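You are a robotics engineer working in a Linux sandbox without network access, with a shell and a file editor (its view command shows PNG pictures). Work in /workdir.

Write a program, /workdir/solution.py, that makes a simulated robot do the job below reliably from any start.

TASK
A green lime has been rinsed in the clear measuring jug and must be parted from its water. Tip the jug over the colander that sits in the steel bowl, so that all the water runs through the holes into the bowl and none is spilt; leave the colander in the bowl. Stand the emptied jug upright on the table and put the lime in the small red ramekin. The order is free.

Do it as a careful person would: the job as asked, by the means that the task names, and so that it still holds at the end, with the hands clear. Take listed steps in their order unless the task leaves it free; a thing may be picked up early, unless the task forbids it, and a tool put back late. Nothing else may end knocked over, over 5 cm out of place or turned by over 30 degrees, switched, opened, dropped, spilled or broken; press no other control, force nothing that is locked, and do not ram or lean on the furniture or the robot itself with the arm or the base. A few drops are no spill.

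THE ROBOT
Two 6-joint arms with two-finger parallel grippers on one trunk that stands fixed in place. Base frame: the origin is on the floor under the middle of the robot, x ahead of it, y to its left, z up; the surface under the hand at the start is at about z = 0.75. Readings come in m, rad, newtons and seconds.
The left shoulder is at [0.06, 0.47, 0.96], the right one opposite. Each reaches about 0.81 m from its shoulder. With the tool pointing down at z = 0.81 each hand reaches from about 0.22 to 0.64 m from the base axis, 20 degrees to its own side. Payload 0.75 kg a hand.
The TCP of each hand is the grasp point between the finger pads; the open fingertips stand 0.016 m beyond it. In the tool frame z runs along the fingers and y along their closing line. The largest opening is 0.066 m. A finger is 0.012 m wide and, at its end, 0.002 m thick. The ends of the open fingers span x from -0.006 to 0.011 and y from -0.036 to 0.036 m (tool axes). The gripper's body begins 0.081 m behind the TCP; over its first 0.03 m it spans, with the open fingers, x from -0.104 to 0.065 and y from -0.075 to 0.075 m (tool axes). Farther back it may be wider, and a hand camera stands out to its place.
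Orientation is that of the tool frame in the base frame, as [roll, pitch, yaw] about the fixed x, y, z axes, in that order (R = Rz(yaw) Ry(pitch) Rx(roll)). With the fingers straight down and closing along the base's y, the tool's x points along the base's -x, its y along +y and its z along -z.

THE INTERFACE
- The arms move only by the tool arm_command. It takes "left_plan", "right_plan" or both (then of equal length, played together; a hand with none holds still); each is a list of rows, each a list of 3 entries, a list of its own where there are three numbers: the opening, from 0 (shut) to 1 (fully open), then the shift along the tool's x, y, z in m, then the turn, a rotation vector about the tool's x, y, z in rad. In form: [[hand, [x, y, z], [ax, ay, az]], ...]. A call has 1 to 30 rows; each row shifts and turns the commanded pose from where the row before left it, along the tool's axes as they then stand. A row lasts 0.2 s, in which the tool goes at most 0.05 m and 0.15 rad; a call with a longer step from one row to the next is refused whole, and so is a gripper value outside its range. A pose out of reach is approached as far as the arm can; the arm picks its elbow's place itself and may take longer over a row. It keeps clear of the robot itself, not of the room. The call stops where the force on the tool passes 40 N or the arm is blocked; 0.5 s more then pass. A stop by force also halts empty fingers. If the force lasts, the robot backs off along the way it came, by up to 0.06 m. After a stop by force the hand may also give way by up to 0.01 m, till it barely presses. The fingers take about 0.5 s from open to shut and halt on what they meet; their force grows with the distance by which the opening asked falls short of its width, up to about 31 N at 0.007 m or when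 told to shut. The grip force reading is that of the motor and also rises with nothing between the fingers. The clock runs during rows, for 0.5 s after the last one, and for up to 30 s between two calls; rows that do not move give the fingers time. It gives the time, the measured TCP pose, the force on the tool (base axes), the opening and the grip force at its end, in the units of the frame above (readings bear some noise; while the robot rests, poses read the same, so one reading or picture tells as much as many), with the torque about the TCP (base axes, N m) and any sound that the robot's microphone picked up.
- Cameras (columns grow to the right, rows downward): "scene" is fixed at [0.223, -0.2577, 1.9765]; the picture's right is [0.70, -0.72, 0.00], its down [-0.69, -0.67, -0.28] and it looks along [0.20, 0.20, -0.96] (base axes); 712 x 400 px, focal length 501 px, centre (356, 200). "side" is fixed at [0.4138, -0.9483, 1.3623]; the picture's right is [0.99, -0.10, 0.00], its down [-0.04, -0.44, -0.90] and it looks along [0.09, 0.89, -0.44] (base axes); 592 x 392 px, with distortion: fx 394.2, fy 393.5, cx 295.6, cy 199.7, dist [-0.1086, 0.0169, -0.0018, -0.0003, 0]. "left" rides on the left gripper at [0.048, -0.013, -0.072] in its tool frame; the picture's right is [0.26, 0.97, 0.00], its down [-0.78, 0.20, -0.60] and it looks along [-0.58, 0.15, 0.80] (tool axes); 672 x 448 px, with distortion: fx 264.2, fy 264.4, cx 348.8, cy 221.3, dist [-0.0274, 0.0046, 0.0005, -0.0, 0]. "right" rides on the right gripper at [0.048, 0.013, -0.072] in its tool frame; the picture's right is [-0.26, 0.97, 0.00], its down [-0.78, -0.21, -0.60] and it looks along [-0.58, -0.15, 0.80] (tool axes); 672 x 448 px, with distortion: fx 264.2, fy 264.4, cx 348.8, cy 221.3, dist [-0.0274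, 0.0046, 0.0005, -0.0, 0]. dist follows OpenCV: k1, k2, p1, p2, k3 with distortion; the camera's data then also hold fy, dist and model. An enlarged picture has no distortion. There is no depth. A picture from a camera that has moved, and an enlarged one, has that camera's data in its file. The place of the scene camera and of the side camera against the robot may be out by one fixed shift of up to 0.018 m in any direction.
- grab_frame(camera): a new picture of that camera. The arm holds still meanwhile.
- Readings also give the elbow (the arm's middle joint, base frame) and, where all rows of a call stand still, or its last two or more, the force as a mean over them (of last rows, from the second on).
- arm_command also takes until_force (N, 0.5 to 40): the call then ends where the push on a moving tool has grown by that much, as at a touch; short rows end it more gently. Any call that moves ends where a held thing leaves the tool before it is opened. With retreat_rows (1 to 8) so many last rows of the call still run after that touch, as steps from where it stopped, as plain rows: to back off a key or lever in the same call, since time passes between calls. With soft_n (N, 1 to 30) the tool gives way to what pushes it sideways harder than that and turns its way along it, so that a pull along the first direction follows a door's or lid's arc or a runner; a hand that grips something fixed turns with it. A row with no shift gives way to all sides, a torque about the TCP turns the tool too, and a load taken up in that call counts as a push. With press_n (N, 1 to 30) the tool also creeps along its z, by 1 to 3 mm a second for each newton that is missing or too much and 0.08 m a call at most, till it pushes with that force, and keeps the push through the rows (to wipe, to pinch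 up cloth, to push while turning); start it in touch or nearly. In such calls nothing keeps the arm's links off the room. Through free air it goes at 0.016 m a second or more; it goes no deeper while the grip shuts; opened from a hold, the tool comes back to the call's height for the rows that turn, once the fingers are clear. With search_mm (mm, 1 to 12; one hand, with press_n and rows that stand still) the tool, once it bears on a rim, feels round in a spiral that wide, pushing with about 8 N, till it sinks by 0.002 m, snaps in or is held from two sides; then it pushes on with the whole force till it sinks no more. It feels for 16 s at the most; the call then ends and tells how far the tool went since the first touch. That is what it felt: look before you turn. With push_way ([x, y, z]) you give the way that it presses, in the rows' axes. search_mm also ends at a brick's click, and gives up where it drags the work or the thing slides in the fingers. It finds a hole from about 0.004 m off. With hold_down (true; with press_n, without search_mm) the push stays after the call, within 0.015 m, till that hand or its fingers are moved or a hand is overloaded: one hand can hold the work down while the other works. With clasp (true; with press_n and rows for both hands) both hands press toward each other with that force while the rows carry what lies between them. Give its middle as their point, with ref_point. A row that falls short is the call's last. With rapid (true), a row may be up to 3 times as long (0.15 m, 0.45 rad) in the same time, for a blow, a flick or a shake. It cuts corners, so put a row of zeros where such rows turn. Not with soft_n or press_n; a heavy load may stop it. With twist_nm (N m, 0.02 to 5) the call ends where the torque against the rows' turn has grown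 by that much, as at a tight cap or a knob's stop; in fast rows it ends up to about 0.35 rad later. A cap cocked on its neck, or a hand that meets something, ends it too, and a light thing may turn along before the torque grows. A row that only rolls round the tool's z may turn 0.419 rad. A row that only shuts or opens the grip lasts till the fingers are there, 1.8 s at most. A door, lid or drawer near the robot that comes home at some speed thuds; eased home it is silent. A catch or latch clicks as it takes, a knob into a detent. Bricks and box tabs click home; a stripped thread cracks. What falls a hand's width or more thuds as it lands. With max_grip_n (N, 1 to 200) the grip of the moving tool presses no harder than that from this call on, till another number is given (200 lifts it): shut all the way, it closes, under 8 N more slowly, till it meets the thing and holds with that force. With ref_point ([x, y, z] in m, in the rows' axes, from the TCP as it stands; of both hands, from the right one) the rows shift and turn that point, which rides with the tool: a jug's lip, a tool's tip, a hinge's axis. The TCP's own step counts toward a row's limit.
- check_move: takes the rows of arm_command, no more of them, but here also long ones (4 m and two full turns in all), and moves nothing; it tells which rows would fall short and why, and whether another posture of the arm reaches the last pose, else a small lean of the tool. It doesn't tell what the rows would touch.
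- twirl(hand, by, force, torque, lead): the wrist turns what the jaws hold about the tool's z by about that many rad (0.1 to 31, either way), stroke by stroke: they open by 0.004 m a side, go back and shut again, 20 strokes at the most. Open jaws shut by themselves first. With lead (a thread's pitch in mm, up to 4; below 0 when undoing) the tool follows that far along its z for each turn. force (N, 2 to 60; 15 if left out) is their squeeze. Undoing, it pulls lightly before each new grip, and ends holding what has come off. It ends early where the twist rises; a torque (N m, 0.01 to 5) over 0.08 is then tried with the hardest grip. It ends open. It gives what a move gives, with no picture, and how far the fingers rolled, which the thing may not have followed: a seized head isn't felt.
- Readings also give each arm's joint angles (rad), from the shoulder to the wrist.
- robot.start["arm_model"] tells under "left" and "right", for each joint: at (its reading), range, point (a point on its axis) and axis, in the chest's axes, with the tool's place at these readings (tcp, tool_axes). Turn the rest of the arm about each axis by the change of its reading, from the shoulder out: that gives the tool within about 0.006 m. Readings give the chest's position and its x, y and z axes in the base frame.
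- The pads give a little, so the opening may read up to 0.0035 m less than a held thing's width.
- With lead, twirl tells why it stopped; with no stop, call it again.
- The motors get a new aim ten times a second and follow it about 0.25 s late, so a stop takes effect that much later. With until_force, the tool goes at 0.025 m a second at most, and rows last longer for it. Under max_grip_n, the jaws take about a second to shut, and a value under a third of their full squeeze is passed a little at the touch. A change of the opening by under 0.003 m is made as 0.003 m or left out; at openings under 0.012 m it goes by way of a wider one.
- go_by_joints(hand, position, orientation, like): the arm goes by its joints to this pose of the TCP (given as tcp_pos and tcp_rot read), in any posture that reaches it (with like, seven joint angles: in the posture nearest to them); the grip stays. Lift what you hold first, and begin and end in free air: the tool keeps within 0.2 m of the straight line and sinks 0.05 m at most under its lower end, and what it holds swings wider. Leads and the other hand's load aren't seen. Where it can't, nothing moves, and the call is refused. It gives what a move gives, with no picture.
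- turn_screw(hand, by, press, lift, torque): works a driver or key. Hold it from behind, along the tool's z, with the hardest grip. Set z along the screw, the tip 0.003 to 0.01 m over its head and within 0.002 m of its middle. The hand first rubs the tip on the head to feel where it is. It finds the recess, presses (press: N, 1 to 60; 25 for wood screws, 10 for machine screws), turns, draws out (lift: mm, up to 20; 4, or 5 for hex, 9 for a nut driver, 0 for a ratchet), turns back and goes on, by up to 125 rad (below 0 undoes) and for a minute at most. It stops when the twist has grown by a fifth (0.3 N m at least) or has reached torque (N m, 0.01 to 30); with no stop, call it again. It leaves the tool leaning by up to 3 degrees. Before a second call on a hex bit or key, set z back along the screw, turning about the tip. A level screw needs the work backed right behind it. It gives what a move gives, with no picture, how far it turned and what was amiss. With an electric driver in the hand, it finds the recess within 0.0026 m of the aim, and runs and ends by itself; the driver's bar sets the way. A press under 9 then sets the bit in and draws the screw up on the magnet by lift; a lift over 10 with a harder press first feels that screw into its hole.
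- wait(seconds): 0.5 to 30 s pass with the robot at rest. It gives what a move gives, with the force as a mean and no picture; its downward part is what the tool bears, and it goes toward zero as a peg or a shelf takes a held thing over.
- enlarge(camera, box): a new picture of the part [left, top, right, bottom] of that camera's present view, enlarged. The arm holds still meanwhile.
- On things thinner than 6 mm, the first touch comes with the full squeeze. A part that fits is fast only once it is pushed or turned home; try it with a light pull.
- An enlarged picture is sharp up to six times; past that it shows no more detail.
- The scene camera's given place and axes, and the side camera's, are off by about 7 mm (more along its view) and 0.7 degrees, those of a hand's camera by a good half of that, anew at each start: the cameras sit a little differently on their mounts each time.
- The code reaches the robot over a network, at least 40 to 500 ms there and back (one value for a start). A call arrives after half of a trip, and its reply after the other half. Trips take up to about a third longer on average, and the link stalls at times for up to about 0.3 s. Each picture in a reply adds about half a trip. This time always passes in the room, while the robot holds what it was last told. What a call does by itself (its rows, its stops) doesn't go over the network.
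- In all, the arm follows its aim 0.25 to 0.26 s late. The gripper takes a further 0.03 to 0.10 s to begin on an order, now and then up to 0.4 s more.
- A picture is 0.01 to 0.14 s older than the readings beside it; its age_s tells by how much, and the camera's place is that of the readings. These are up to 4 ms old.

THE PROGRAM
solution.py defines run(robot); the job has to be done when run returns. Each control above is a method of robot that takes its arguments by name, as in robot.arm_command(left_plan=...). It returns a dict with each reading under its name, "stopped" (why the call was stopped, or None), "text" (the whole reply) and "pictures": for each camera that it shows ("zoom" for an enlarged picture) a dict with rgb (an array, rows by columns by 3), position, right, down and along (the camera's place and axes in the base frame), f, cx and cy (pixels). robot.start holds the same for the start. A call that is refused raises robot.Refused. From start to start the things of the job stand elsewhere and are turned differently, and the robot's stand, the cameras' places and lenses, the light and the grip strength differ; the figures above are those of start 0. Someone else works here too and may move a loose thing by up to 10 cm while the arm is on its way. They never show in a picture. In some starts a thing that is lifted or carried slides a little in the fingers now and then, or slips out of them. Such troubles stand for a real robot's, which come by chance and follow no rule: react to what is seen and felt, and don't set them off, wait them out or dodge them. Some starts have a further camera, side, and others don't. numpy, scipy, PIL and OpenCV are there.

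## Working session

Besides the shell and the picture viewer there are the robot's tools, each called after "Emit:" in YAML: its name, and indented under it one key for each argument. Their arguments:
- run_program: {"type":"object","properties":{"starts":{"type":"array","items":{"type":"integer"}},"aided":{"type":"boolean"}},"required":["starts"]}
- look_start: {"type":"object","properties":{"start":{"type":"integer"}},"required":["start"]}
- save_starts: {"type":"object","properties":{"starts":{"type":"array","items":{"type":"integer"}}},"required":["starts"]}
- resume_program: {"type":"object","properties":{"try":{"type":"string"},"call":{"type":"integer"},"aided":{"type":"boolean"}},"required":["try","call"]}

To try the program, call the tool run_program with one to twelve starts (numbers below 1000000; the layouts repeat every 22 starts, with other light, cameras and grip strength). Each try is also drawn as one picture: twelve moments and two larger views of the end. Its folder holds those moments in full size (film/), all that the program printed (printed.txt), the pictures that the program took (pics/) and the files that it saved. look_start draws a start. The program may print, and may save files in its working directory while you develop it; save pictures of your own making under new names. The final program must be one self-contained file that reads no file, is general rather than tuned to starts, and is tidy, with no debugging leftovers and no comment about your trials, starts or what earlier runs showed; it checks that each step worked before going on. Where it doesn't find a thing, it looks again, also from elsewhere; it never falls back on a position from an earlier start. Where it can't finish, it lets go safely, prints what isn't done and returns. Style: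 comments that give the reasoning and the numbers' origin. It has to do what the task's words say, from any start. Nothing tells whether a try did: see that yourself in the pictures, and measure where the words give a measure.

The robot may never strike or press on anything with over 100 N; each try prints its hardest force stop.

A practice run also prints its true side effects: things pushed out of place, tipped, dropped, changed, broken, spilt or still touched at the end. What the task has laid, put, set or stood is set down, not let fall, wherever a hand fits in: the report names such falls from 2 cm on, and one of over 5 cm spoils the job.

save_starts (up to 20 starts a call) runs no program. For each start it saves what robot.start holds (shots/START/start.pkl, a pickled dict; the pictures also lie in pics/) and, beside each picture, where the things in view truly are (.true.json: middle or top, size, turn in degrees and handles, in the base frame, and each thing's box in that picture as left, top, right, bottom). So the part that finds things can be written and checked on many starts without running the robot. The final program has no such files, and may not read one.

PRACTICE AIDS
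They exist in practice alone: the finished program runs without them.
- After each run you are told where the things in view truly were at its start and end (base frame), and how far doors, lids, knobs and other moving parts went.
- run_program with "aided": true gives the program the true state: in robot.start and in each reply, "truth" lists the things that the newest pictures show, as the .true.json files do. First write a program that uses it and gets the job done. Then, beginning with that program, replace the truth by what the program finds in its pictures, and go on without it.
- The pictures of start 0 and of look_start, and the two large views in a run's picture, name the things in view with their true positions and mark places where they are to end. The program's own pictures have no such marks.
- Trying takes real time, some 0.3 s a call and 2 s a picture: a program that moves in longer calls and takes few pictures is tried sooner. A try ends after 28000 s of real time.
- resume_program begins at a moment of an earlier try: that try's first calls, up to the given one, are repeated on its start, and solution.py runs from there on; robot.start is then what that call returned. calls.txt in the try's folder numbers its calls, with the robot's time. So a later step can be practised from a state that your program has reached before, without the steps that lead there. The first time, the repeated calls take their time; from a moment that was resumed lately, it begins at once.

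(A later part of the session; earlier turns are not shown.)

```bash
cd /workdir; sed -n 420,820p dev/final.py
```

```text
        return all(self.command(steps[k:k + 30]) for k in range(0, len(steps), 30))

    def follow(self, way, step=0.03, turn=0.12, learn=True):
        """Go through the poses, by this step and turn a row; learn the sag from the last one."""
        poses = [self.goal]
        for pose in way:
            poses += between(poses[-1], pose, step, turn)
        poses = poses[1:] + poses[-1:]  # a row at rest lets the arm catch up
        # In a nearly straight arm, friction alone can read as 40 N: one stop proves no obstacle.
        for _ in range(3):
            if self.send(poses):
                break
            poses = poses[min(nearest(poses, self.goal) + 1, len(poses) - 1):]
        else:
            raise Setback(f"the {self.side} arm is blocked")
        self.goal = poses[-1]
        if learn:
            most = np.repeat([0.025, 0.08], 3)  # more than this is contact, not sag
            self.sag = np.clip(self.sag + 0.8 * self.error(), -most, most)

    def go(self, p, R, **pace):
        self.follow([(p, R)], **pace)

    def swing(self, p, R, step=0.045):
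        """Go by the joints, which keeps the wrist from flipping on a long way."""
        knots = [self.joints(*self.goal), self.joints(p, R)]
        a, b = knots
        if a[2] < 1 and b[2] > a[2] + 0.02 and b[1] < a[1]:
            # Drawing a nearly straight arm in turns shoulder and elbow against each other, and
            # their frictions add up to a force stop. So the shoulder lifts first.
            bent = a + (b - a) * min(1, (1.05 - a[2]) / (b[2] - a[2]))
            lifted = (a + bent) / 2
            lifted[1:3] = bent[1] - 0.03, a[2]
            knots = [a, lifted, bent, b]
        way = []
        for a, b in zip(knots, knots[1:]):
            count = int(np.abs(b - a).max() / 0.1) + 1
            way += [self.pose_of(q) for q in np.linspace(a, b, count + 1)[1:]]
        self.follow(way, step=step, turn=0.14)

    def above(self, p, R, height):
        """A position on the way up from a pose, square to the closing line and within reach."""
        up = Z - R[..., 1] * R[..., 2, 1, None]
        return self.pulled_in(p + height * up / up[..., 2:], R, self.REACH)

    def rise(self):
        p, R = self.goal
        if p[2] < FREE_HEIGHT - 0.001:
            heights = np.linspace(0, FREE_HEIGHT - p[2], 7)[1:]
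            self.follow([(self.above(p, R, height), R) for height in heights])

    def park(self):
        """Wait beside the work, where the arm hides nothing from the overhead camera."""
        if not self.parked:
            self.rise()
            if not self.holding():
                self.gap = FULL_GAP
            self.swing(np.array([0.29, self.sign * 0.52, 1.12]), aim(self.sign * 0.2, np.pi / 2))
            self.parked = True

    def open(self, gap):
        self.gap, self.least_width = min(gap, FULL_GAP), 0
        self.command(np.zeros((3, 2, 3)))

    def close(self, least_width, **options):
        self.gap = 0
        self.command(np.zeros((4, 2, 3)), **options)
        if self.width() < least_width:
            raise Setback(f"the {self.side} hand closed on nothing")
        self.least_width = least_width

    def calibrate(self, view):
        """The camera sits some millimetres off its given place; the open fingers show how far."""
        error, score = view.placed(self.mount, self.mount_axes).fit(
            finger_outline, np.zeros(3), [0.012] * 3, 0.002, 0.0005)
        if score > self.mount_score:
            self.mount_error, self.mount_score = error, score

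    def look(self):
        """A new picture from the hand's camera, without the fingers and what they hold."""
        view = View(self.robot.grab_frame(camera=self.side)["pictures"][self.side])
        if self.width() > FULL_GAP - 0.002:
            self.calibrate(view)
        p, R = self.pose()
        view.eye = view.eye - R @ self.mount_error
        for side in (-1, 1):
            view.hide(p + finger_points(self.width(), side) @ R.T)
        if self.holding():
            view.hide(p + (0.005 * Z + LIME_RADII * circle(12)) @ R.T)
        return view

    def in_tool_frame(self, view):
        return view.placed(self.mount - self.mount_error, self.mount_axes)

    def viewpoint(self, target, R, distance, up, across=0.1):
        """The pose that shows the target at this distance, up and across from the picture's
        middle (in focal lengths). Above the middle, the fingers don't hide it."""
        right, down, along = self.mount_axes
        ray = unit(along - up * down + self.sign * across * right)
        p = target - R @ (self.mount + distance * ray)
        p[2] = max(p[2], FREE_HEIGHT)
        return self.pulled_in(p, R, self.REACH), R


# ---------------------------------------------------------------------------------- planning

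class Pour:
    """A way to hold the jug and tip it over the colander.

    The jug is too wide for the fingers, so they pinch its wall: `around` from the handle, with
    the hand at `pitch` and the TCP at `depth` below the rim. That side stays on top and dry.
    The water runs out at `sweep` to the right of the line from the shoulder to the bowl.
    """

    # Well past level, so that the last water and the lime come out.
    TILTS = np.radians([0, 15, 30, 45, 55, 62, 69, 76, 83, 90, 97, 105, 112, 120])
    OVER_BOWL = 3  # index of the tilt at which the jug arrives; a half-full one runs only at 55
    # How far the lip may be from the colander's middle, to spare the arm's reach. Once water
    # runs, that leaves half of the colander's radius for errors.
    LEEWAY = np.interp(TILTS, np.radians([30, 45, 55, 62, 76, 90]),
                       [1, 0.12, 0.075, 0.06, 0.05, 0.045])
    SKEW = np.radians(25)  # the rim's lowest point lies this far from the spout, away from the hand
    EASY_REACH = 0.57

    def __init__(self, arm, jug, yaw, bowl, around, pitch, sweep):
        self.arm, self.jug, self.yaw, self.bowl = arm, jug, yaw, bowl
        self.around, self.pitch, self.sweep = around, pitch, sweep
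        # A deep pinch has more to spare if the jug slides. But flat fingers that slant across the
        # curved wall must not span too much of it, and the lime has to get past the hand.
        self.depth = min(0.03, 0.015 * np.tan(pitch))
        while self.gate() < 2 * LIME_RADII[1] + 0.013 and self.depth > 0.015:
            self.depth -= 0.001

    @classmethod
    def best(cls, arm, jug, yaw, bowl):
        choices = lattice((40, 48, 56, 64), (45, 50, 55, 60, 65, 75), (80, 95, 110, 125))
        pour = min((cls(arm, jug, yaw, bowl, *angles) for angles in np.radians(choices)),
                   key=cls.cost)
        if max(length(arm.wrist(*pose)) for pose in [pour.grasp()] + pour.way()) > 0.605:
            raise Setback("the jug or the bowl is out of reach")
        return pour

    def pinch(self):
        """The tool's pose in the jug's frame: origin in the rim's middle, x towards the spout."""
        R = aim(np.pi / 2 + self.around, self.pitch)
        return (JUG_RIM - 0.003) * R[:, 1] - self.depth * Z, R

    def grasp(self):
        """The tool's pose when the jug stands at its place."""
        (p, R), standing = self.pinch(), rotation(self.yaw * Z)
        return self.jug + standing @ p, standing @ R

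    def gate(self):
        """The room that the lime has between the rim's lowest point and the gripper's crossbar."""
        p, R = self.pinch()
        lowest = (JUG_RIM * rotation(self.SKEW * Z) @ X - p) @ R
        return length(lowest - np.clip(lowest, [-0.03, -0.075, -0.115], [0.03, 0.075, -0.081]))

    def path(self):
        """For each tilt: the tool's position and rotation, and the spout's place."""
        p, R = self.pinch()
        spout = JUG_SPOUT * X
        flow = heading(self.bowl - self.arm.shoulder) - self.sweep
        arrived = np.minimum(self.TILTS / self.TILTS[self.OVER_BOWL], 1)
        swivel = (flow - self.SKEW - self.yaw + np.pi) % (2 * np.pi) - np.pi
        jug = (rotation(np.outer(self.yaw + arrived * swivel, Z))
               @ rotation(np.outer(self.TILTS, rotation(self.SKEW * Z) @ Y)))

        # The spout goes to 2 cm short of the colander's middle, since water and lime run on a
        # little. Jug and hand stay 2.5 cm above the colander, for the sag and a slide.
        start = flat(self.jug + rotation(self.yaw * Z) @ spout)
        end = flat(self.bowl) - 0.02 * rotation(flow * Z) @ X
        hull = np.vstack([JUG_RIM * circle(24), JUG_FOOT * circle(24) - JUG_HEIGHT * Z, spout,
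                          lattice([-JUG_HANDLE], [0], [-0.015, -0.11]),
                          p + hand_points(self.arm.sign) @ R.T]) - spout
        height = COLANDER_TOP + 0.025 - (jug[:, 2] @ hull.T).min(1)
        lips = start + np.outer(arrived, end - start) + np.outer(height, Z)

        to_tool, tool = jug @ (p - spout), jug @ R
        off = flat(self.arm.pulled_in(lips + to_tool, tool, self.EASY_REACH) - to_tool - self.bowl)
        off *= np.minimum(1, self.LEEWAY / length(off))[:, None]
        lips = flat(self.bowl) + off + np.outer(height, Z)
        return lips + to_tool, tool, lips

    def way(self):
        return list(zip(*self.path()[:2]))

    def cost(self):
        """Roughly the metres of safety that this way gives up."""
        p, R, lips = self.path()
        p, R = (np.concatenate([[first], rest]) for first, rest in zip(self.grasp(), (p, R)))
        q = self.arm.joints(p, R)
        wrist_trouble = (max(0.45 - q[:, 4].min(), 0) / 2  # a straight wrist has to flip
                         + max(q[:, 4].max() - 1.9, 0) + max(abs(q[:, [3, 5]]).max() - 2.7, 0))
        return (2 * max(length(self.arm.wrist(p, R)).max() - self.EASY_REACH, 0)
                + 0.4 * length(flat(lips - self.bowl))[self.OVER_BOWL + 2:].mean()
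                + 0.5 * lips[-4, 2]  # the lime's fall, just past level
                + 0.2 * wrist_trouble - 0.7 * self.depth + 2 * max(0.06 - self.gate(), 0)
                + 0.02 * abs(self.pitch - np.radians(65)))  # the camera sees the rim best there

    def measure_depth(self):
        """Update the depth from where the milky wall ends on the dark inner finger."""
        up = self.pinch()[1][2]
        angles = np.radians(np.arange(14, 36, 2))  # the stretch of rim in front of that finger
        rim = JUG_RIM * (np.outer(np.sin(angles), np.cross(up, Y))
                         + np.outer(np.cos(angles) - 0.98, Y))
        depths = np.arange(-0.012, 0.045, 0.001)
        scores = self.arm.in_tool_frame(self.arm.look()).scores(
            lambda places, eye: [(places[:, None] + rim, -up, "dark", 0.3)],
            np.outer(depths, up), 0.001)
        if scores.max() > 0.3:
            self.depth = depths[np.argmax(scores)]


def plan_reach(arm, target, held, gap, obstacles, preference, near=None):
    """The pose that brings the tool's point `held` to the target with the most room to spare.

    The hand is nearly as wide as the colander and the arm is short, so all leans and rolls are
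    tried. preference gives a further cost for each rotation; near keeps within 0.3 rad of one.
    """
    towards = heading(target - arm.shoulder)
    leans = np.vstack([np.zeros(3)] + [lean * circle(16) @ rotation(towards * Z).T
                                       for lean in np.radians(np.arange(7, 43, 7))])
    upright = [aim(towards + roll, np.pi / 2) for roll in np.radians(np.arange(-165, 166, 15))]
    R = (rotation(leans)[:, None] @ np.array(upright)).reshape(-1, 3, 3)
    p = target - R @ held
    q, stretch = arm.joints(p, R), length(arm.wrist(p, R))
    # Within the joints' ranges by a margin, and away from the straight wrist.
    possible = ((stretch < arm.REACH) & (q[:, 1] < -0.18) & (abs(q[:, 3]) < 2)
                & (q[:, 4] > 0.35) & (q[:, 4] < 2) & (abs(q[:, 5]) < 2.85))
    if near is not None:
        possible &= length(rotation_vector(R @ near.T)) < 0.3
    if not possible.any():
        raise Setback(f"the {arm.side} hand cannot reach there")
    p, R, q, stretch = p[possible], R[possible], q[possible], stretch[possible]

    def room(points):
        """The least clearance of these points of the tool on the way down, for each pose."""
        points = np.hstack([arm.above(p, R, height)[:, None] + points @ R.transpose(0, 2, 1)
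                            for height in (0, 0.025, 0.05, 0.08, 0.11)])
        return points, np.min([clearance(points, *obstacle) for obstacle in obstacles], (0, 2))

    body, body_room = room(hand_points(arm.sign))
    finger_room = room(np.vstack([finger_points(gap, side) for side in (-1, 1)]))[1]
    # The body also stays above small things on the table and off the robot's own platform.
    platform = np.hypot(np.maximum(body[..., 0] - 0.18, 0), np.maximum(body[..., 2] - 0.84, 0))
    body_room = np.minimum(body_room, np.minimum(body[..., 2] - 0.82, platform).min(1))
    cost = (np.maximum(0.02 - body_room, 0) + 2 * np.maximum(0.006 - body_room, 0)
            + 1.5 * np.maximum(0.005 - finger_room, 0) + 0.2 * np.maximum(stretch - 0.56, 0)
            + 0.001 * abs(q[:, 5]) + preference(R))
    return p[np.argmin(cost)], R[np.argmin(cost)]


def lean(R):
    return np.arccos(np.clip(-R[:, 2, 2], -1, 1))


# ----------------------------------------------------------------------------------- the job

class Job:
    def __init__(self, robot):
        self.robot = robot
        self.left, self.right = Arm(robot, "left"), Arm(robot, "right")
        self.pour = None  # how the jug is held
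        self.tipped = False
        self.jug = None  # its last known place
        self.pick = None  # the pose in which the lime was taken
        self.bowl = None  # its place as the left hand saw it

    def attempt(self, step):
        for _ in range(ATTEMPTS):
            try:
                self.clear()
                step()
                return True
            except Setback as why:
                print(f"Setback: {why}.")
        return False

    def clear(self):
        """Stand the jug down if it is held, and take both hands out of the way."""
        if self.right.holding():
            self.stand_jug()
        self.left.park()
        self.right.park()

    def let_go(self):
        """Lay a lime that is still held back where it came from."""
        arm = self.left
        if arm.holding():
            p, R = self.pick
            arm.swing(arm.above(p, R, FREE_HEIGHT - p[2]), R)
            arm.follow([(arm.above(p, R, height), R) for height in (0.08, 0.05, 0.025, 0.005)])
            arm.open(FULL_GAP)
            arm.park()

    # Finding things

    def zoom(self, view, place, radius):
        """An enlarged part of the overhead camera's view, around a place."""
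        size = np.array(view.visible.shape[::-1])
        half = size / size[1] * radius * view.focal / ((place - view.eye) @ view.axes[2])
        middle = np.clip(view.pixels(place), 0, size)
        box = np.r_[np.maximum(middle - half, 0), np.minimum(middle + half, size)].astype(int)
        return View(self.robot.enlarge(camera="scene", box=box.tolist())["pictures"]["zoom"])

    def overhead(self):
        return View(self.robot.grab_frame(camera="scene")["pictures"]["scene"])

    def lookouts(self):
        """Views of the table: from overhead, then from each hand, held high at two places."""
        yield self.overhead(), None
        for arm in (self.right, self.left):
            for y in (0.35, 0.1):
                arm.swing(np.array([0.25, arm.sign * y, 1.12]), aim(0, np.pi / 2))
                yield arm.look(), arm
            arm.park()

    def find(self, thing, avoid=()):
        """Search all that the arms can reach, and confirm each candidate by a close look."""
        for view, arm in self.lookouts():
            rejected = list(avoid)
            for _ in range(3):
                guess = view.fit(thing.outline, [0.5, 0, thing.height], [0.35, 0.55, 0],
                                 thing.step, 0.004, rejected)[0]
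                # A hand's camera is close already, but reads degrees off, and so the height too.
                close = view if arm else self.zoom(view, guess, thing.radius)
                place, score = close.fit(thing.outline, guess, [0.024, 0.024, 0.024 if arm else 0],
                                         0.006, 0.003)
                if score > thing.enough:
                    self.clear()
                    return Sighting(place, close)
                rejected.append((guess, 0.06))
        raise Setback(f"the {thing.name} is nowhere to be seen")

    def survey(self):
        bowl = self.find(BOWL)
        return bowl, self.find(RAMEKIN, [(bowl.place, BOWL_RIM + 0.02)])

    @staticmethod
    def look_down(arm, place):
        """A view of a place and 15 cm around it, from as steeply above as the arm easily gets."""
        for pitch in np.radians([90, 80, 70, 60, 50]):
            pose = arm.viewpoint(flat(place) + 0.84 * Z, aim(heading(place - arm.shoulder), pitch),
                                 0.28, 0.2)
            if length(arm.wrist(*pose)) < 0.56:
                break
        arm.swing(*pose)
        return arm.look()

    # The jug

    def drain(self):
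        arm = self.right
        bowl, ramekin = self.survey()
        jug = self.find(JUG, [(bowl.place, BOWL_RIM + 0.03), (ramekin.place, 0.09)])
        yaw = jug.view.fit(jug_outline, [*jug.place, 0], [0.003, 0.003, 0, np.pi],
                           0.003, 0.0015)[0][3]
        # The overhead camera may be 4 cm off, too much to aim the water by.
        aim_at = measure(self.look_down(arm, bowl.place), "bowl", bowl_outline, bowl.place,
                         [0.06, 0.06, 0.016], 0.008, 0.002, 0.25)
        self.jug = jug.place + flat(aim_at - bowl.place)
        self.pour = Pour.best(arm, self.jug, yaw, aim_at)
        if not self.look_into_jug() and self.tipped:
            return
        self.pour = Pour.best(arm, self.jug, yaw, aim_at)
        self.take_jug()
        self.tip_jug(bowl.place)
        self.stand_jug()
        if self.look_into_jug():
            raise Setback("the lime is still in the jug")

    def look_into_jug(self):
        """Check that the jug stands upright and note where. True if the lime is in it."""
        arm = self.right
        towards = heading(self.pour.grasp()[1][:, 2])
        arm.swing(*arm.viewpoint(self.jug, aim(towards, np.radians(80)), 0.21, 0.3))
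        view = arm.look()
        self.jug = measure(view, "upright jug", jug_outline, self.jug, [0.06, 0.06, 0.012],
                           0.006, 0.0015, 0.25)
        return lime_near(view, self.jug, self.jug[2] - JUG_TOP + LIME_ON_TABLE, 0.05) is not None

    def take_jug(self):
        arm, pour = self.right, self.pour
        p, R = pour.grasp()
        arm.go(p - 0.11 * R[:, 2], R)  # the last place that shows the whole rim
        pour.jug = measure(arm.look(), "jug", jug_outline, pour.jug, [0.021, 0.021, 0.012],
                           0.003, 0.0015, 0.15)
        p, R = pour.grasp()
        arm.go(p - 0.05 * R[:, 2], R)
        arm.go(p, R, step=0.02, learn=False)
        if length(arm.error()[:3]) > 0.012:
            raise Setback("a finger met the jug's rim")
        arm.close(0.001)  # the wall reads 2 mm or more
        arm.go(p + 0.03 * Z, R, step=0.015)
        self.check_hold()

    def check_hold(self):
        """The pads reach 16 mm past the TCP, so a hold 12 mm deep can still take a slide."""
        self.pour.measure_depth()
        if self.pour.depth < 0.012:
```

```bash
cd /workdir; sed -n '820,$p' dev/final.py; echo -------------; cat dev/devtail.py
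```

```text
        if self.pour.depth < 0.012:
            raise Setback("the jug has slid too far down the fingers")

    def tip_jug(self, bowl_seen):
        arm, pour = self.right, self.pour
        way = pour.way()
        arm.follow(way[:1])
        arm.follow(way[1:pour.OVER_BOWL + 1], step=0.025, turn=0.08)
        self.check_hold()
        # Last chance before water runs. The arm leaves enough of the bowl in view from overhead.
        bowl, score = self.zoom(self.overhead(), bowl_seen, 0.25).fit(
            bowl_outline, bowl_seen, [0.12, 0.12, 0], 0.006, 0.0015)
        if score > BOWL.enough and length(bowl - bowl_seen) > 0.015:
            raise Setback("the bowl has been moved")
        # At 12 degrees a second the colander drains as fast as it is filled. The break at 83
        # degrees is there to correct the sag before the lime rolls.
        way = pour.way()
        arm.follow(way[pour.OVER_BOWL + 1:9], step=0.02, turn=0.045)
        arm.follow(way[9:], step=0.02, turn=0.04)
        self.robot.wait(seconds=2)  # for the last drops
        self.tipped = True

    def stand_jug(self):
        """Bring the jug back from wherever it is and let go of it on the table."""
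        arm, pour = self.right, self.pour
        way = pour.way()
        reached = nearest(way, arm.pose())
        if reached > 0:
            arm.follow(way[2:reached][::-1], turn=0.1)
            arm.swing(*way[0], step=0.035)
            pour.measure_depth()
        p, R = pour.grasp()
        if arm.goal[0][2] > p[2] + 0.045:
            arm.go(p + 0.045 * Z, R, step=0.025)
        arm.go(p + 0.03 * Z, R)
        # Friction hides the jug's weight in the force reading. But in small steps the free arm
        # keeps within 2 mm of its goal, so a lag of 5 mm means that the table bears the jug.
        for height in np.arange(0.024, -0.03, -0.006):
            arm.go(p + height * Z, R, learn=False)
            if arm.error()[2] < -0.005:
                break
        arm.goal = arm.pose()[0], R
        arm.open(0.025)  # the jug settles on its foot while the fingers still guard it
        arm.open(FULL_GAP)
        arm.rise()
        self.jug = pour.jug

    # The lime

    def serve(self):
        bowl, ramekin = self.survey()
        if not self.left.holding():
            if self.lime_in(ramekin):
                return
            self.take_lime(bowl, ramekin)
        self.place_lime(bowl.place, ramekin.place)
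        self.left.park()
        if not self.lime_in(self.survey()[1]):
            raise Setback("the lime is not in the ramekin")

    @staticmethod
    def lime_in(ramekin):
        return lime_near(ramekin.view, ramekin.place, LIME_ON_TABLE + 0.004, 0.025) is not None

    def take_lime(self, bowl, ramekin):
        arm, held = self.left, 0.005 * Z  # the pads' middle lies a little beyond the TCP
        view, lime = bowl.view, lime_near(bowl.view, bowl.place, LIME_IN_COLANDER, 0.08)
        if lime is None:
            lime, view = self.find(LIME, [] if self.jug is None else [(self.jug, JUG_RIM + 0.02)])
        yaw = view.fit(lime_outline, [*lime, 0], [0.004, 0.004, 0, 1.5], 0.002, 0.001,
                       lever=0.008)[0][3]
        others = [(bowl.place - flat(lime), BOWL_SECTION),
                  (ramekin.place - flat(lime), RAMEKIN_SECTION)]
        height = lime[2]

        def across_the_lime(R):
            """Its long axis nearly fills the open fingers."""
            along = R[:, :, 1] @ rotation(yaw * Z) @ X
            span = 2 * np.hypot(LIME_RADII[1], 0.018 * along)
            return 2 * (span - 2 * LIME_RADII[1]) + 0.01 * lean(R)

        def plan(near=None):
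            """The other things keep their places around the lime, wherever the hand sees it."""
            obstacles = [(place + lime - height * Z, section) for place, section in others]
            return plan_reach(arm, lime, held, FULL_GAP, obstacles, across_the_lime, near)

        def look_closely():
            return measure(arm.look(), "lime", lime_outline, [*lime, yaw], [0.024, 0.024, 0.018, 0],
                           0.003, 0.001, 0.2)[:3]

        lime = measure(self.look_down(arm, lime), "lime", lime_outline, lime, [0.12, 0.12, 0],
                       0.005, 0.0025, 0.25)
        p, R = plan()
        arm.swing(arm.above(p, R, 0.14), R)
        arm.go(arm.above(p, R, 0.08), R)
        lime = look_closely()
        p, R = plan(near=R)
        arm.go(arm.above(p, R, 0.045), R)
        lime = look_closely()
        p = lime - R @ held
        arm.go(arm.above(p, R, 0.025), R)
        arm.go(p, R, step=0.015, learn=False)
        self.pick, self.bowl = (p, R), others[0][0] + lime - height * Z
        arm.close(0.035, max_grip_n=15)  # it reads 41 mm or more; 15 N hold it without a bruise
        arm.rise()

    def place_lime(self, bowl_seen, ramekin):
        arm = self.left
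        gap = arm.width() + 0.008  # the pads give by 3.5 mm; the rest frees the lime
        # The wedge-shaped fingers go only as deep as they can open without jamming in the ramekin,
        # and at most till the lime is 8 mm above its bottom.
        sink = min((RAMEKIN_INSIDE - gap / 2 - 0.002) / 0.45 - 0.011, 0.008)

        def plan(held, bowl, near=None):
            return plan_reach(arm, ramekin - sink * Z, held, gap, [(bowl, BOWL_SECTION)],
                              lambda R: 0.04 * lean(R), near)

        R = plan(0.005 * Z, bowl_seen)[1]
        arm.swing(*arm.viewpoint(ramekin, R, 0.24, 0.4, across=-0.5))  # beside the held lime
        view = arm.look()
        ramekin = measure(view, "ramekin", ramekin_outline, ramekin, [0.12, 0.12, 0],
                          0.004, 0.002, 0.25)
        ramekin = measure(view, "ramekin", ramekin_outline, ramekin, [0.016, 0.016, 0.02],
                          0.002, 0.001, 0.3)
        held, score = arm.in_tool_frame(view).fit(lime_outline, [0, 0, 0.005, 0],
                                                  [0.012, 0, 0.012, 1.5], 0.003, 0.001, lever=0.008)
        held = held[:3] if score > 0.3 else 0.005 * Z
        p, R = plan(held, self.bowl, near=R)
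        for height in (0.11, 0.05):
            arm.go(arm.above(p, R, height), R)
            ramekin = measure(arm.look(), "ramekin", ramekin_outline, ramekin, [0.02, 0.02, 0.012],
                              0.002, 0.001, 0.3)
            p = ramekin - sink * Z - R @ held
        arm.go(arm.above(p, R, 0.025), R)
        arm.go(p, R, step=0.015, learn=False)
        arm.open(gap)
        if arm.width() < arm.gap - 0.003:  # wedged fingers would lift the ramekin with them
            arm.open(arm.width() - 0.003)
        arm.rise()


def run(robot):
    job = Job(robot)
    steps = {"emptying the jug over the colander and standing it upright": job.drain,
             "putting the lime in the ramekin": job.serve,
             "taking the hands clear": job.let_go}
    undone = [name for name, step in steps.items() if not job.attempt(step)]
    print("Not done: " + "; ".join(undone) + "." if undone else "Done.")
-------------


# ======== development logger (not part of the final program) ========
import builtins as _b, pickle as _pk, sys as _sys, time as _time
np.set_printoptions(precision=4,suppress=True,linewidth=220)
def _log(*a):
    with open('log.txt','a') as f: _b.print(*a,file=f)
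def print(*a): _b.print(*a); _log('PRINT',*a)
_T={}; _N=[0]
_init=View.__init__
def _vinit(self,picture):
    _init(self,picture); rgb=picture['rgb']
    if picture.get('dist') is not None:
        rgb=cv2.undistort(rgb,np.array([[picture['f'],0,picture['cx']],[0,picture['fy'],picture['cy']],[0,0,1.]]),np.array(picture['dist'],float))
    self.im=rgb[:,:,::-1].copy(); self.no=_N[0]; _N[0]+=1; self.who=[]
View.__init__=_vinit
_fit=View.fit
_NAMES={'bowl_outline':'steel mixing bowl','ramekin_outline':'ramekin','lime_outline':'lime','jug_outline':'measuring jug','full_jug_outline':'measuring jug'}
def _callers():
    f=_sys._getframe(2); out=[]
    while f and len(out)<2:
        if f.f_code.co_name not in('measure','go','swing','rise','_follow','<lambda>'): out.append(f.f_code.co_name)
        f=f.f_back
    return '<'.join(out)
def _vfit(self,outline,guess,reach,*a,**k):
    t=_time.process_time(); place,score=_fit(self,outline,guess,reach,*a,**k); n=outline.__name__; err=''
    T=_T.get(_NAMES.get(n))
    if T and abs(place[2])>0.3:
        c=np.array(T['centre'],float)
        if 'jug' in n: c=c-0.015*rotation(np.radians(T['yaw'])*Z)@X+0.073*Z
        if 'bowl' in n: c[2]=BOWL_TOP
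        if 'ramekin' in n: c[2]+=0.023
        err='err %s'%np.round(1000*(place[:3]-c))
    _log(f'  FIT v{self.no} {_callers()} {n} {place} score {score:.2f} {err} {_time.process_time()-t:.1f}s')
    P=np.hstack([p[0] for p in outline(place[None],self.eye)])[0]
    for u in self.pixels(P): cv2.circle(self.im,(int(u[0]*16),int(u[1]*16)),20,(255,0,255) if score>0.2 else (255,255,0),-1,cv2.LINE_AA,4)
    cv2.imwrite(f'v{self.no:02d}.jpg',self.im)
    return place,score
View.fit=_vfit
_fol=Arm.follow
def _follow(self,way,*a,**k):
    _fol(self,way,*a,**k); r=self.reading; h=self.side; e=self.error()
    _log(f"t={r['t']} {h[0]} {_callers()} p={self.pose()[0]} e={np.round(e[:3]*1000,1)} {np.round(np.degrees(e[3:]),1)} sag={np.round(self.sag[:3]*1000)} D={length(self.wrist(*self.goal)):.3f} F={length(np.array(r[h+'_ft_force'])):.0f} w={self.width()}")
Arm.follow=_follow
_md=Pour.measure_depth
def _mdepth(self):
    d=self.depth; _md(self); _log(f'  DEPTH {d:.3f} -> {self.depth:.3f} gate {self.gate():.3f}',np.degrees([self.around,self.pitch,self.sweep]))
Pour.measure_depth=_mdepth
_pr=plan_reach
def plan_reach(arm,target,held,gap,obstacles,preference,near=None):
    p,R=_pr(arm,target,held,gap,obstacles,preference,near)
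    room=lambda P:min(clearance(arm.above(p,R,h)+P@R.T,*o).min() for o in obstacles for h in(0,0.025,0.05,0.08,0.11))
    _log('  PLAN body %.3f fingers %.3f D %.3f lean %.0f roll %.0f pref %.3f'%(room(hand_points(arm.sign)),room(np.vstack([finger_points(gap,s) for s in(-1,1)])),length(arm.wrist(p,R)),np.degrees(lean(R[None])[0]),np.degrees(arm.joints(p,R)[5]),preference(R[None])[0]))
    return p,R
class _Robot:
    def __init__(s,r): s.r=r; s.start=r.start; s.Refused=r.Refused; _T.update({t['name']:t for t in r.start.get('truth',[])})
    def __getattr__(s,n):
        def call(**k):
            r=getattr(s.r,n)(**k)
            if r.get('truth'):
                _T.update({t['name']:t for t in r['truth']})
                _log('  TRUE',{t['name'][:7]:(t['centre'],t['yaw'],t['tilt']) for t in r['truth'] if t['name'] in('lime','measuring jug','colander','ramekin')})
            if r.get('stopped'): _log('  STOPPED',r['stopped'])
            if r.get('heard'): _log('  HEARD',r['heard'])
            if n=='arm_command':
                for h in('left','right'):
                    rows=k.get(h+'_plan')
                    if rows and not np.any([x[1] for x in rows]): _log('  GRIP',h,round(rows[0][0]*0.066,4),r[h+'_grip_width'],r[h+'_grip_force'])
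            return r
        return call
_run=run
def run(robot): _run(_Robot(robot))
```

```bash
cd /workdir; cp solution.py dev/old_solution.py; cat dev/final.py dev/devtail.py > solution.py; python -c "import solution"; ls runs | tail -5
```

```text
009_start19
009_start20
009_start21
009_start26
009_start33
```

Emit:
run_program:
  starts: [0,1]
  aided: true

```text
start 0: the program ran to its end; ended at 77 s after 48 calls; force stops 0; side effects: none; picture: runs/010_start0/film.png
truly, at the start (base frame, m): measuring jug middle [0.38, -0.178, 0.822], turned 90.0 degrees; steel mixing bowl middle [0.42, 0.087, 0.812], turned 90.0 degrees; side table top top [0.52, 0.03, 0.75], turned 90.0 degrees; lime middle [0.38, -0.193, 0.777], turned 90.0 degrees; ramekin middle [0.467, 0.321, 0.773], turned -117.0 degrees; colander middle [0.42, 0.087, 0.824], turned 90.0 degrees
truly, at the end (base frame, m): measuring jug middle [0.371, -0.181, 0.822], turned 77.0 degrees; steel mixing bowl middle [0.42, 0.087, 0.812], turned 90.0 degrees; side table top top [0.52, 0.03, 0.75], turned 90.0 degrees; lime middle [0.391, 0.107, 0.805], turned 134.0 degrees; ramekin middle [0.467, 0.321, 0.773], turned -117.0 degrees
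Done.

start 1: the program ran to its end; ended at 99 s after 48 calls; force stops 0; side effects: none; picture: runs/010_start1/film.png
truly, at the start (base frame, m): measuring jug middle [0.38, -0.183, 0.822], turned 90.0 degrees; steel mixing bowl middle [0.42, 0.082, 0.812], turned 90.0 degrees; side table top top [0.52, 0.03, 0.75], turned 90.0 degrees; lime middle [0.38, -0.198, 0.777], turned 90.0 degrees; ramekin middle [0.245, 0.368, 0.773], turned 94.0 degrees; colander middle [0.42, 0.082, 0.824], turned 90.0 degrees
truly, at the end (base frame, m): measuring jug middle [0.389, -0.178, 0.822], turned 89.0 degrees; steel mixing bowl middle [0.42, 0.082, 0.812], turned 90.0 degrees; side table top top [0.52, 0.03, 0.75], turned 90.0 degrees; lime middle [0.435, 0.093, 0.807], turned 42.0 degrees; ramekin middle [0.245, 0.368, 0.773], turned 94.0 degrees
Done.
```

```bash
cd /workdir; cat runs/010_start0/log.txt | cut -c1-220; ls runs/010_start0
```

```text
  FIT v0 calibrate<__init__ finger_outline [-0.0015  0.002  -0.0015] score 0.61  0.0s
  FIT v1 calibrate<__init__ finger_outline [-0.001  -0.004   0.0045] score 0.69  0.0s
  TRUE {'measuri': ([0.38, -0.178, 0.822], 90.0, 0), 'lime': ([0.38, -0.193, 0.777], 90.0, 0), 'ramekin': ([0.467, 0.321, 0.773], -117.0, 0), 'colande': ([0.42, 0.087, 0.824], 90.0, 0)}
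t=3.2 l park<clear p=[0.2879 0.5197 1.1196] e=[2.1 0.3 0.4] [ 0.8 -0.  -0. ] sag=[2. 0. 0.] D=0.430 F=14 w=0.066
  TRUE {'measuri': ([0.38, -0.178, 0.822], 90.0, 0), 'lime': ([0.38, -0.193, 0.777], 90.0, 0), 'ramekin': ([0.467, 0.321, 0.773], -117.0, 0)}
t=7.5 r park<clear p=[ 0.2888 -0.5208  1.1183] e=[1.2 0.8 1.7] [-1.4 -0.5  0.2] sag=[1. 1. 1.] D=0.430 F=16 w=0.066
  TRUE {'measuri': ([0.38, -0.178, 0.822], 90.0, 0), 'lime': ([0.38, -0.193, 0.777], 90.0, 0), 'ramekin': ([0.467, 0.321, 0.773], -117.0, 0)}
  FIT v2 find<survey bowl_outline [0.419 0.096 0.875] score 0.77 err [-1.  9.  0.] 0.1s
  TRUE {'measuri': ([0.38, -0.178, 0.822], 90.0, 0), 'lime': ([0.38, -0.193, 0.777], 90.0, 0), 'ramekin': ([0.467, 0.321, 0.773], -117.0, 0)}
  FIT v3 find<survey bowl_outline [0.419 0.096 0.875] score 0.89 err [-1.  9.  0.] 0.0s
  TRUE {'measuri': ([0.38, -0.178, 0.822], 90.0, 0), 'lime': ([0.38, -0.193, 0.777], 90.0, 0), 'ramekin': ([0.467, 0.321, 0.773], -117.0, 0)}
  FIT v4 find<survey ramekin_outline [0.4675 0.335  0.796 ] score 0.66 err [ 0. 14.  0.] 0.4s
  TRUE {'measuri': ([0.38, -0.178, 0.822], 90.0, 0), 'lime': ([0.38, -0.193, 0.777], 90.0, 0), 'ramekin': ([0.467, 0.321, 0.773], -117.0, 0)}
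  FIT v5 find<survey ramekin_outline [0.4675 0.332  0.796 ] score 0.84 err [ 0. 11.  0.] 0.0s
  TRUE {'measuri': ([0.38, -0.178, 0.822], 90.0, 0), 'lime': ([0.38, -0.193, 0.777], 90.0, 0), 'ramekin': ([0.467, 0.321, 0.773], -117.0, 0)}
  FIT v6 find<drain full_jug_outline [ 0.384 -0.184  0.895] score 0.48 err [4. 9. 0.] 0.3s
  TRUE {'measuri': ([0.38, -0.178, 0.822], 90.0, 0), 'lime': ([0.38, -0.193, 0.777], 90.0, 0), 'ramekin': ([0.467, 0.321, 0.773], -117.0, 0)}
  FIT v7 find<drain full_jug_outline [ 0.381 -0.184  0.895] score 0.51 err [1. 9. 0.] 0.0s
  FIT v7 drain<attempt jug_outline [ 0.381  -0.1855  0.895  -1.5562] score 0.53 err [1. 8. 0.] 0.1s
  TRUE {'measuri': ([0.38, -0.178, 0.822], 90.0, 0), 'lime': ([0.38, -0.193, 0.777], 90.0, 0), 'ramekin': ([0.467, 0.321, 0.773], -117.0, 0), 'colande': ([0.42, 0.087, 0.824], 90.0, 0)}
t=15.0 r look_down<drain p=[0.3197 0.0183 0.9862] e=[-0.8  1.4  2.4] [1.8 0.1 0.1] sag=[0. 2. 3.] D=0.532 F=24 w=0.066
  TRUE {'measuri': ([0.38, -0.178, 0.822], 90.0, 0), 'lime': ([0.38, -0.193, 0.777], 90.0, 0), 'ramekin': ([0.467, 0.321, 0.773], -117.0, 0), 'colande': ([0.42, 0.087, 0.824], 90.0, 0)}
  FIT v8 calibrate<look finger_outline [-0.001 -0.004  0.005] score 0.60  0.0s
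  FIT v8 drain<attempt bowl_outline [0.419 0.076 0.871] score 0.53 err [ -1. -11.  -4.] 0.0s
  TRUE {'measuri': ([0.38, -0.178, 0.822], 90.0, 0), 'lime': ([0.38, -0.193, 0.777], 90.0, 0), 'ramekin': ([0.467, 0.321, 0.773], -117.0, 0), 'colande': ([0.42, 0.087, 0.824], 90.0, 0)}
t=18.3 r look_into_jug<drain p=[ 0.3363 -0.2055  1.0144] e=[ 0.7 -4.3  0.6] [-0.7  0.  -0.4] sag=[ 1. -2.  4.] D=0.427 F=18 w=0.066
  TRUE {'measuri': ([0.38, -0.178, 0.822], 90.0, 0), 'lime': ([0.38, -0.193, 0.777], 90.0, 0), 'ramekin': ([0.467, 0.321, 0.773], -117.0, 0), 'colande': ([0.42, 0.087, 0.824], 90.0, 0)}
  FIT v9 calibrate<look finger_outline [-0.0015 -0.005   0.0075] score 0.59  0.0s
  FIT v9 look_into_jug<drain jug_outline [ 0.3795 -0.198   0.886 ] score 0.38 err [-1. -5. -9.] 0.1s
  FIT v9 lime_near<look_into_jug lime_outline [ 0.372 -0.198  0.767] score 0.66 err [ -8.  -5. -10.] 0.0s
  TRUE {'measuri': ([0.38, -0.178, 0.822], 90.0, 0), 'lime': ([0.38, -0.193, 0.777], 90.0, 0), 'ramekin': ([0.467, 0.321, 0.773], -117.0, 0), 'colande': ([0.42, 0.087, 0.824], 90.0, 0)}
t=20.3 r take_jug<drain p=[ 0.3193 -0.1762  0.9647] e=[ 1.4  2.7 -2.4] [ 0.5 -0.1  0.2] sag=[2. 0. 2.] D=0.395 F=8 w=0.066
  TRUE {'measuri': ([0.38, -0.178, 0.822], 90.0, 0), 'lime': ([0.38, -0.193, 0.777], 90.0, 0), 'ramekin': ([0.467, 0.321, 0.773], -117.0, 0), 'colande': ([0.42, 0.087, 0.824], 90.0, 0)}
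  FIT v10 calibrate<look finger_outline [ 0.0015 -0.0015 -0.0005] score 0.53  0.0s
  FIT v10 take_jug<drain jug_outline [ 0.3705 -0.204   0.8935] score 0.27 err [-10. -11.  -1.] 0.1s
  TRUE {'measuri': ([0.38, -0.178, 0.822], 90.0, 0), 'lime': ([0.38, -0.193, 0.777], 90.0, 0), 'ramekin': ([0.467, 0.321, 0.773], -117.0, 0), 'colande': ([0.42, 0.087, 0.824], 90.0, 0)}
t=22.0 r take_jug<drain p=[ 0.322  -0.1696  0.9114] e=[1.4 0.3 0.4] [-0.  -0.3 -0.3] sag=[3. 1. 2.] D=0.378 F=8 w=0.066
  TRUE {'measuri': ([0.38, -0.178, 0.822], 90.0, 0), 'lime': ([0.38, -0.193, 0.777], 90.0, 0), 'ramekin': ([0.467, 0.321, 0.773], -117.0, 0), 'colande': ([0.42, 0.087, 0.824], 90.0, 0)}
t=23.5 r take_jug<drain p=[ 0.3329 -0.1612  0.8636] e=[ 0.3  0.3 -0.1] [-0.2 -0.1 -0.1] sag=[3. 1. 2.] D=0.374 F=8 w=0.066
  TRUE {'measuri': ([0.374, -0.184, 0.823], 78.0, 0), 'lime': ([0.371, -0.198, 0.777], 81.0, 1), 'ramekin': ([0.467, 0.321, 0.773], -117.0, 0), 'colande': ([0.42, 0.087, 0.824], 90.0, 0)}
  GRIP right 0.0 0.0025 31.2
  TRUE {'measuri': ([0.372, -0.183, 0.847], 77.0, 1), 'lime': ([0.373, -0.194, 0.803], 80.0, 12), 'ramekin': ([0.467, 0.321, 0.773], -117.0, 0), 'colande': ([0.42, 0.087, 0.824], 90.0, 0)}
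t=26.8 r take_jug<drain p=[ 0.3349 -0.1614  0.8876] e=[-1.7  0.5  5.9] [ 0.4 -0.3  0.5] sag=[2. 1. 7.] D=0.383 F=15 w=0.0028
  TRUE {'measuri': ([0.372, -0.183, 0.847], 77.0, 1), 'lime': ([0.374, -0.195, 0.802], 81.0, 12), 'ramekin': ([0.467, 0.321, 0.773], -117.0, 0), 'colande': ([0.42, 0.087, 0.824], 90.0, 0)}
  DEPTH 0.030 -> 0.031 gate 0.062 [ 40.  75. 125.]
  TRUE {'measuri': ([0.372, -0.182, 0.984], 76.0, 1), 'lime': ([0.381, -0.193, 0.939], 84.0, 29), 'ramekin': ([0.467, 0.321, 0.773], -117.0, 0), 'colande': ([0.42, 0.087, 0.824], 90.0, 0)}
t=29.0 r tip_jug<drain p=[ 0.3339 -0.1601  1.0247] e=[-0.7 -0.8  1.3] [-0.3 -0.4  0.1] sag=[1. 0. 8.] D=0.445 F=14 w=0.0028
  TRUE {'measuri': ([0.356, 0.134, 1.0], 63.0, 45), 'lime': ([0.356, 0.142, 0.949], 83.0, 52), 'ramekin': ([0.467, 0.321, 0.773], -117.0, 0), 'colande': ([0.42, 0.087, 0.824], 90.0, 0)}
t=32.7 r tip_jug<drain p=[0.3373 0.1191 1.0614] e=[-2.   1.1  5.4] [ 1.6  0.4 -0.4] sag=[-0.  1. 12.] D=0.570 F=34 w=0.0025
  TRUE {'measuri': ([0.356, 0.134, 1.0], 63.0, 45), 'lime': ([0.354, 0.14, 0.947], 82.0, 48), 'ramekin': ([0.467, 0.321, 0.773], -117.0, 0), 'colande': ([0.42, 0.087, 0.824], 90.0, 0)}
  DEPTH 0.031 -> 0.029 gate 0.063 [ 40.  75. 125.]
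  TRUE {'measuri': ([0.356, 0.134, 1.0], 63.0, 45), 'lime': ([0.353, 0.138, 0.948], 87.0, 42), 'ramekin': ([0.467, 0.321, 0.773], -117.0, 0), 'colande': ([0.42, 0.087, 0.824], 90.0, 0)}
  TRUE {'measuri': ([0.356, 0.134, 1.0], 63.0, 45), 'lime': ([0.354, 0.14, 0.949], 88.0, 40), 'ramekin': ([0.467, 0.321, 0.773], -117.0, 0), 'colande': ([0.42, 0.087, 0.824], 90.0, 0)}
  FIT v14 tip_jug<drain bowl_outline [0.4205 0.096  0.875 ] score 0.41 err [1. 9. 0.] 0.0s
  TRUE {'measuri': ([0.411, 0.191, 0.973], 31.0, 83), 'lime': ([0.397, 0.223, 0.934], 86.0, 52), 'ramekin': ([0.467, 0.321, 0.773], -117.0, 0), 'colande': ([0.42, 0.087, 0.824], 90.0, 0)}
t=37.8 r tip_jug<drain p=[0.409  0.1428 1.0284] e=[ 1.  -2.2  1.8] [ 0.1  0.3 -0. ] sag=[ 0. -0. 14.] D=0.563 F=7 w=0.0025
  TRUE {'measuri': ([0.427, 0.143, 1.032], -8.0, 120), 'lime': ([0.391, 0.107, 0.805], 135.0, 154), 'ramekin': ([0.467, 0.321, 0.773], -117.0, 0), 'colande': ([0.42, 0.087, 0.824], 90.0, 1)}
t=42.6 r tip_jug<drain p=[0.4388 0.071  1.0568] e=[ 0.  -3.1 -3.1] [-0.3 -0.  -0.2] sag=[ 0. -3. 11.] D=0.539 F=6 w=0.0023
  TRUE {'measuri': ([0.427, 0.142, 1.031], -8.0, 120), 'lime': ([0.391, 0.107, 0.805], 134.0, 154), 'ramekin': ([0.467, 0.321, 0.773], -117.0, 0), 'colande': ([0.42, 0.087, 0.824], 90.0, 1)}
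  TRUE {'measuri': ([0.375, 0.066, 0.998], 70.0, 32), 'lime': ([0.391, 0.107, 0.805], 134.0, 154), 'ramekin': ([0.467, 0.321, 0.773], -117.0, 0), 'colande': ([0.42, 0.087, 0.824], 90.0, 1)}
t=50.8 r stand_jug<drain p=[0.3519 0.0625 1.0605] e=[-1.2  1.3  4.4] [-0.2 -0.5 -0.1] sag=[-1. -2. 15.] D=0.570 F=13 w=0.0023
  TRUE {'measuri': ([0.37, -0.184, 0.99], 77.0, 3), 'lime': ([0.391, 0.107, 0.805], 134.0, 154), 'ramekin': ([0.467, 0.321, 0.773], -117.0, 0), 'colande': ([0.42, 0.087, 0.824], 90.0, 1)}
t=55.5 r stand_jug<drain p=[ 0.3327 -0.1627  1.0358] e=[ 0.5  1.8 -7.8] [-1.1  0.2  0.4] sag=[-0. -0.  8.] D=0.446 F=19 w=0.0023
  TRUE {'measuri': ([0.37, -0.184, 0.989], 77.0, 3), 'lime': ([0.391, 0.107, 0.805], 134.0, 154), 'ramekin': ([0.467, 0.321, 0.773], -117.0, 0), 'colande': ([0.42, 0.087, 0.824], 90.0, 1)}
  DEPTH 0.029 -> 0.027 gate 0.065 [ 40.  75. 125.]
  TRUE {'measuri': ([0.369, -0.182, 0.871], 78.0, 2), 'lime': ([0.391, 0.107, 0.805], 134.0, 154), 'ramekin': ([0.467, 0.321, 0.773], -117.0, 0), 'colande': ([0.42, 0.087, 0.824], 90.0, 1)}
t=57.6 r stand_jug<drain p=[ 0.3318 -0.1612  0.9172] e=[ 1.4  0.3 -5.7] [-0.3  0.1 -0.2] sag=[ 1. -0.  4.] D=0.389 F=8 w=0.0023
  TRUE {'measuri': ([0.37, -0.183, 0.851], 78.0, 2), 'lime': ([0.391, 0.107, 0.805], 134.0, 154), 'ramekin': ([0.467, 0.321, 0.773], -117.0, 0), 'colande': ([0.42, 0.087, 0.824], 90.0, 1)}
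t=58.7 r stand_jug<drain p=[ 0.3332 -0.1615  0.8972] e=[ 0.   0.6 -0.7] [ 0.3  0.  -0.2] sag=[1. 0. 3.] D=0.384 F=7 w=0.0023
  TRUE {'measuri': ([0.369, -0.183, 0.844], 77.0, 2), 'lime': ([0.391, 0.107, 0.805], 134.0, 154), 'ramekin': ([0.467, 0.321, 0.773], -117.0, 0), 'colande': ([0.42, 0.087, 0.824], 90.0, 1)}
t=59.8 r stand_jug<drain p=[ 0.333  -0.1611  0.8904] e=[0.2 0.2 0.1] [ 0.3 -0.   0.5] sag=[1. 0. 3.] D=0.382 F=8 w=0.0023
  TRUE {'measuri': ([0.369, -0.183, 0.838], 78.0, 2), 'lime': ([0.391, 0.107, 0.805], 134.0, 154), 'ramekin': ([0.467, 0.321, 0.773], -117.0, 0), 'colande': ([0.42, 0.087, 0.824], 90.0, 1)}
t=60.9 r stand_jug<drain p=[ 0.3323 -0.1619  0.8843] e=[0.9 1.  0.2] [ 0.3 -0.   0.4] sag=[1. 0. 3.] D=0.380 F=6 w=0.0023
  TRUE {'measuri': ([0.369, -0.183, 0.831], 78.0, 2), 'lime': ([0.391, 0.107, 0.805], 134.0, 154), 'ramekin': ([0.467, 0.321, 0.773], -117.0, 0), 'colande': ([0.42, 0.087, 0.824], 90.0, 1)}
t=61.9 r stand_jug<drain p=[ 0.3323 -0.1616  0.8777] e=[0.9 0.7 0.8] [ 0.3 -0.   0.4] sag=[1. 0. 3.] D=0.378 F=7 w=0.0023
  TRUE {'measuri': ([0.369, -0.183, 0.826], 78.0, 2), 'lime': ([0.391, 0.107, 0.805], 134.0, 154), 'ramekin': ([0.467, 0.321, 0.773], -117.0, 0), 'colande': ([0.42, 0.087, 0.824], 90.0, 1)}
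t=63.0 r stand_jug<drain p=[ 0.3325 -0.1615  0.8721] e=[0.7 0.6 0.4] [0.2 0.  0.3] sag=[1. 0. 3.] D=0.376 F=7 w=0.0023
  TRUE {'measuri': ([0.37, -0.182, 0.823], 78.0, 1), 'lime': ([0.391, 0.107, 0.805], 134.0, 154), 'ramekin': ([0.467, 0.321, 0.773], -117.0, 0), 'colande': ([0.42, 0.087, 0.824], 90.0, 1)}
t=64.1 r stand_jug<drain p=[ 0.333  -0.161   0.8689] e=[ 0.2  0.1 -2.4] [-0.   0.4  0.4] sag=[1. 0. 3.] D=0.375 F=12 w=0.0023
  TRUE {'measuri': ([0.371, -0.181, 0.822], 78.0, 0), 'lime': ([0.391, 0.107, 0.805], 134.0, 154), 'ramekin': ([0.467, 0.321, 0.773], -117.0, 0), 'colande': ([0.42, 0.087, 0.824], 90.0, 1)}
t=65.2 r stand_jug<drain p=[ 0.334  -0.1591  0.8669] e=[-0.8 -1.8 -6.4] [-0.6  0.7  0.4] sag=[1. 0. 3.] D=0.373 F=18 w=0.0025
  TRUE {'measuri': ([0.371, -0.181, 0.822], 77.0, 0), 'lime': ([0.391, 0.107, 0.805], 134.0, 154), 'ramekin': ([0.467, 0.321, 0.773], -117.0, 0), 'colande': ([0.42, 0.087, 0.824], 90.0, 1)}
  GRIP right 0.025 0.0255 0.1
  TRUE {'measuri': ([0.371, -0.181, 0.822], 77.0, 0), 'lime': ([0.391, 0.107, 0.805], 134.0, 154), 'ramekin': ([0.467, 0.321, 0.773], -117.0, 0), 'colande': ([0.42, 0.087, 0.824], 90.0, 1)}
  GRIP right 0.066 0.0655 0.0
  TRUE {'measuri': ([0.371, -0.181, 0.822], 77.0, 0), 'lime': ([0.391, 0.107, 0.805], 134.0, 154), 'ramekin': ([0.467, 0.321, 0.773], -117.0, 0), 'colande': ([0.42, 0.087, 0.824], 90.0, 1)}
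t=70.5 r stand_jug<drain p=[ 0.335  -0.1586  0.9594] e=[-1.  -0.5  0.6] [-0.3  0.2  0.4] sag=[0. 0. 4.] D=0.411 F=10 w=0.0655
  TRUE {'measuri': ([0.371, -0.181, 0.822], 77.0, 0), 'lime': ([0.391, 0.107, 0.805], 134.0, 154), 'ramekin': ([0.467, 0.321, 0.773], -117.0, 0), 'colande': ([0.42, 0.087, 0.824], 90.0, 1)}
t=72.0 r look_into_jug<drain p=[ 0.3267 -0.2093  1.0144] e=[-0.2 -0.5 -0.9] [-0.5  0.5 -0.2] sag=[ 0. -0.  3.] D=0.420 F=10 w=0.0655
  TRUE {'measuri': ([0.371, -0.181, 0.822], 77.0, 0), 'lime': ([0.391, 0.107, 0.805], 134.0, 154), 'ramekin': ([0.467, 0.321, 0.773], -117.0, 0), 'colande': ([0.42, 0.087, 0.824], 90.0, 1)}
  FIT v16 calibrate<look finger_outline [-0.001 -0.004  0.005] score 0.54  0.0s
  FIT v16 look_into_jug<drain jug_outline [ 0.36   -0.2025  0.8935] score 0.39 err [-8. -7. -1.] 0.1s
  FIT v16 lime_near<look_into_jug lime_outline [ 0.3275 -0.1975  0.7745] score 0.09 err [ -64. -304.  -30.] 0.0s
  TRUE {'measuri': ([0.371, -0.181, 0.822], 77.0, 0), 'lime': ([0.391, 0.107, 0.805], 134.0, 154), 'ramekin': ([0.467, 0.321, 0.773], -117.0, 0)}
t=75.3 r park<clear p=[ 0.2918 -0.5236  1.1167] e=[-1.8  3.6  3.3] [-0.7  0.3 -0. ] sag=[-1.  3.  6.] D=0.430 F=9 w=0.0655
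  TRUE {'measuri': ([0.371, -0.181, 0.822], 77.0, 0), 'lime': ([0.391, 0.107, 0.805], 134.0, 154), 'ramekin': ([0.467, 0.321, 0.773], -117.0, 0)}
  FIT v17 find<survey bowl_outline [0.419 0.096 0.875] score 0.77 err [-1.  9.  0.] 0.1s
  TRUE {'measuri': ([0.371, -0.181, 0.822], 77.0, 0), 'lime': ([0.391, 0.107, 0.805], 134.0, 154), 'ramekin': ([0.467, 0.321, 0.773], -117.0, 0)}
  FIT v18 find<survey bowl_outline [0.419 0.096 0.875] score 0.89 err [-1.  9.  0.] 0.0s
  TRUE {'measuri': ([0.371, -0.181, 0.822], 77.0, 0), 'lime': ([0.391, 0.107, 0.805], 134.0, 154), 'ramekin': ([0.467, 0.321, 0.773], -117.0, 0)}
  FIT v19 find<survey ramekin_outline [0.4675 0.335  0.796 ] score 0.65 err [ 0. 14.  0.] 0.4s
  TRUE {'measuri': ([0.371, -0.181, 0.822], 77.0, 0), 'lime': ([0.391, 0.107, 0.805], 134.0, 154), 'ramekin': ([0.467, 0.321, 0.773], -117.0, 0)}
  FIT v20 find<survey ramekin_outline [0.4675 0.332  0.796 ] score 0.84 err [ 0. 11.  0.] 0.0s
  FIT v20 lime_near<lime_in lime_outline [0.4575 0.327  0.78  ] score 0.31 err [ 66. 220. -25.] 0.0s
PRINT Done.
calls.txt
film
film.png
log.txt
pics
printed.txt
solution.py
v00.jpg
v01.jpg
v02.jpg
v03.jpg
v04.jpg
v05.jpg
v06.jpg
v07.jpg
v08.jpg
v09.jpg
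v10.jpg
v14.jpg
v16.jpg
v17.jpg
v18.jpg
v19.jpg
v20.jpg
```

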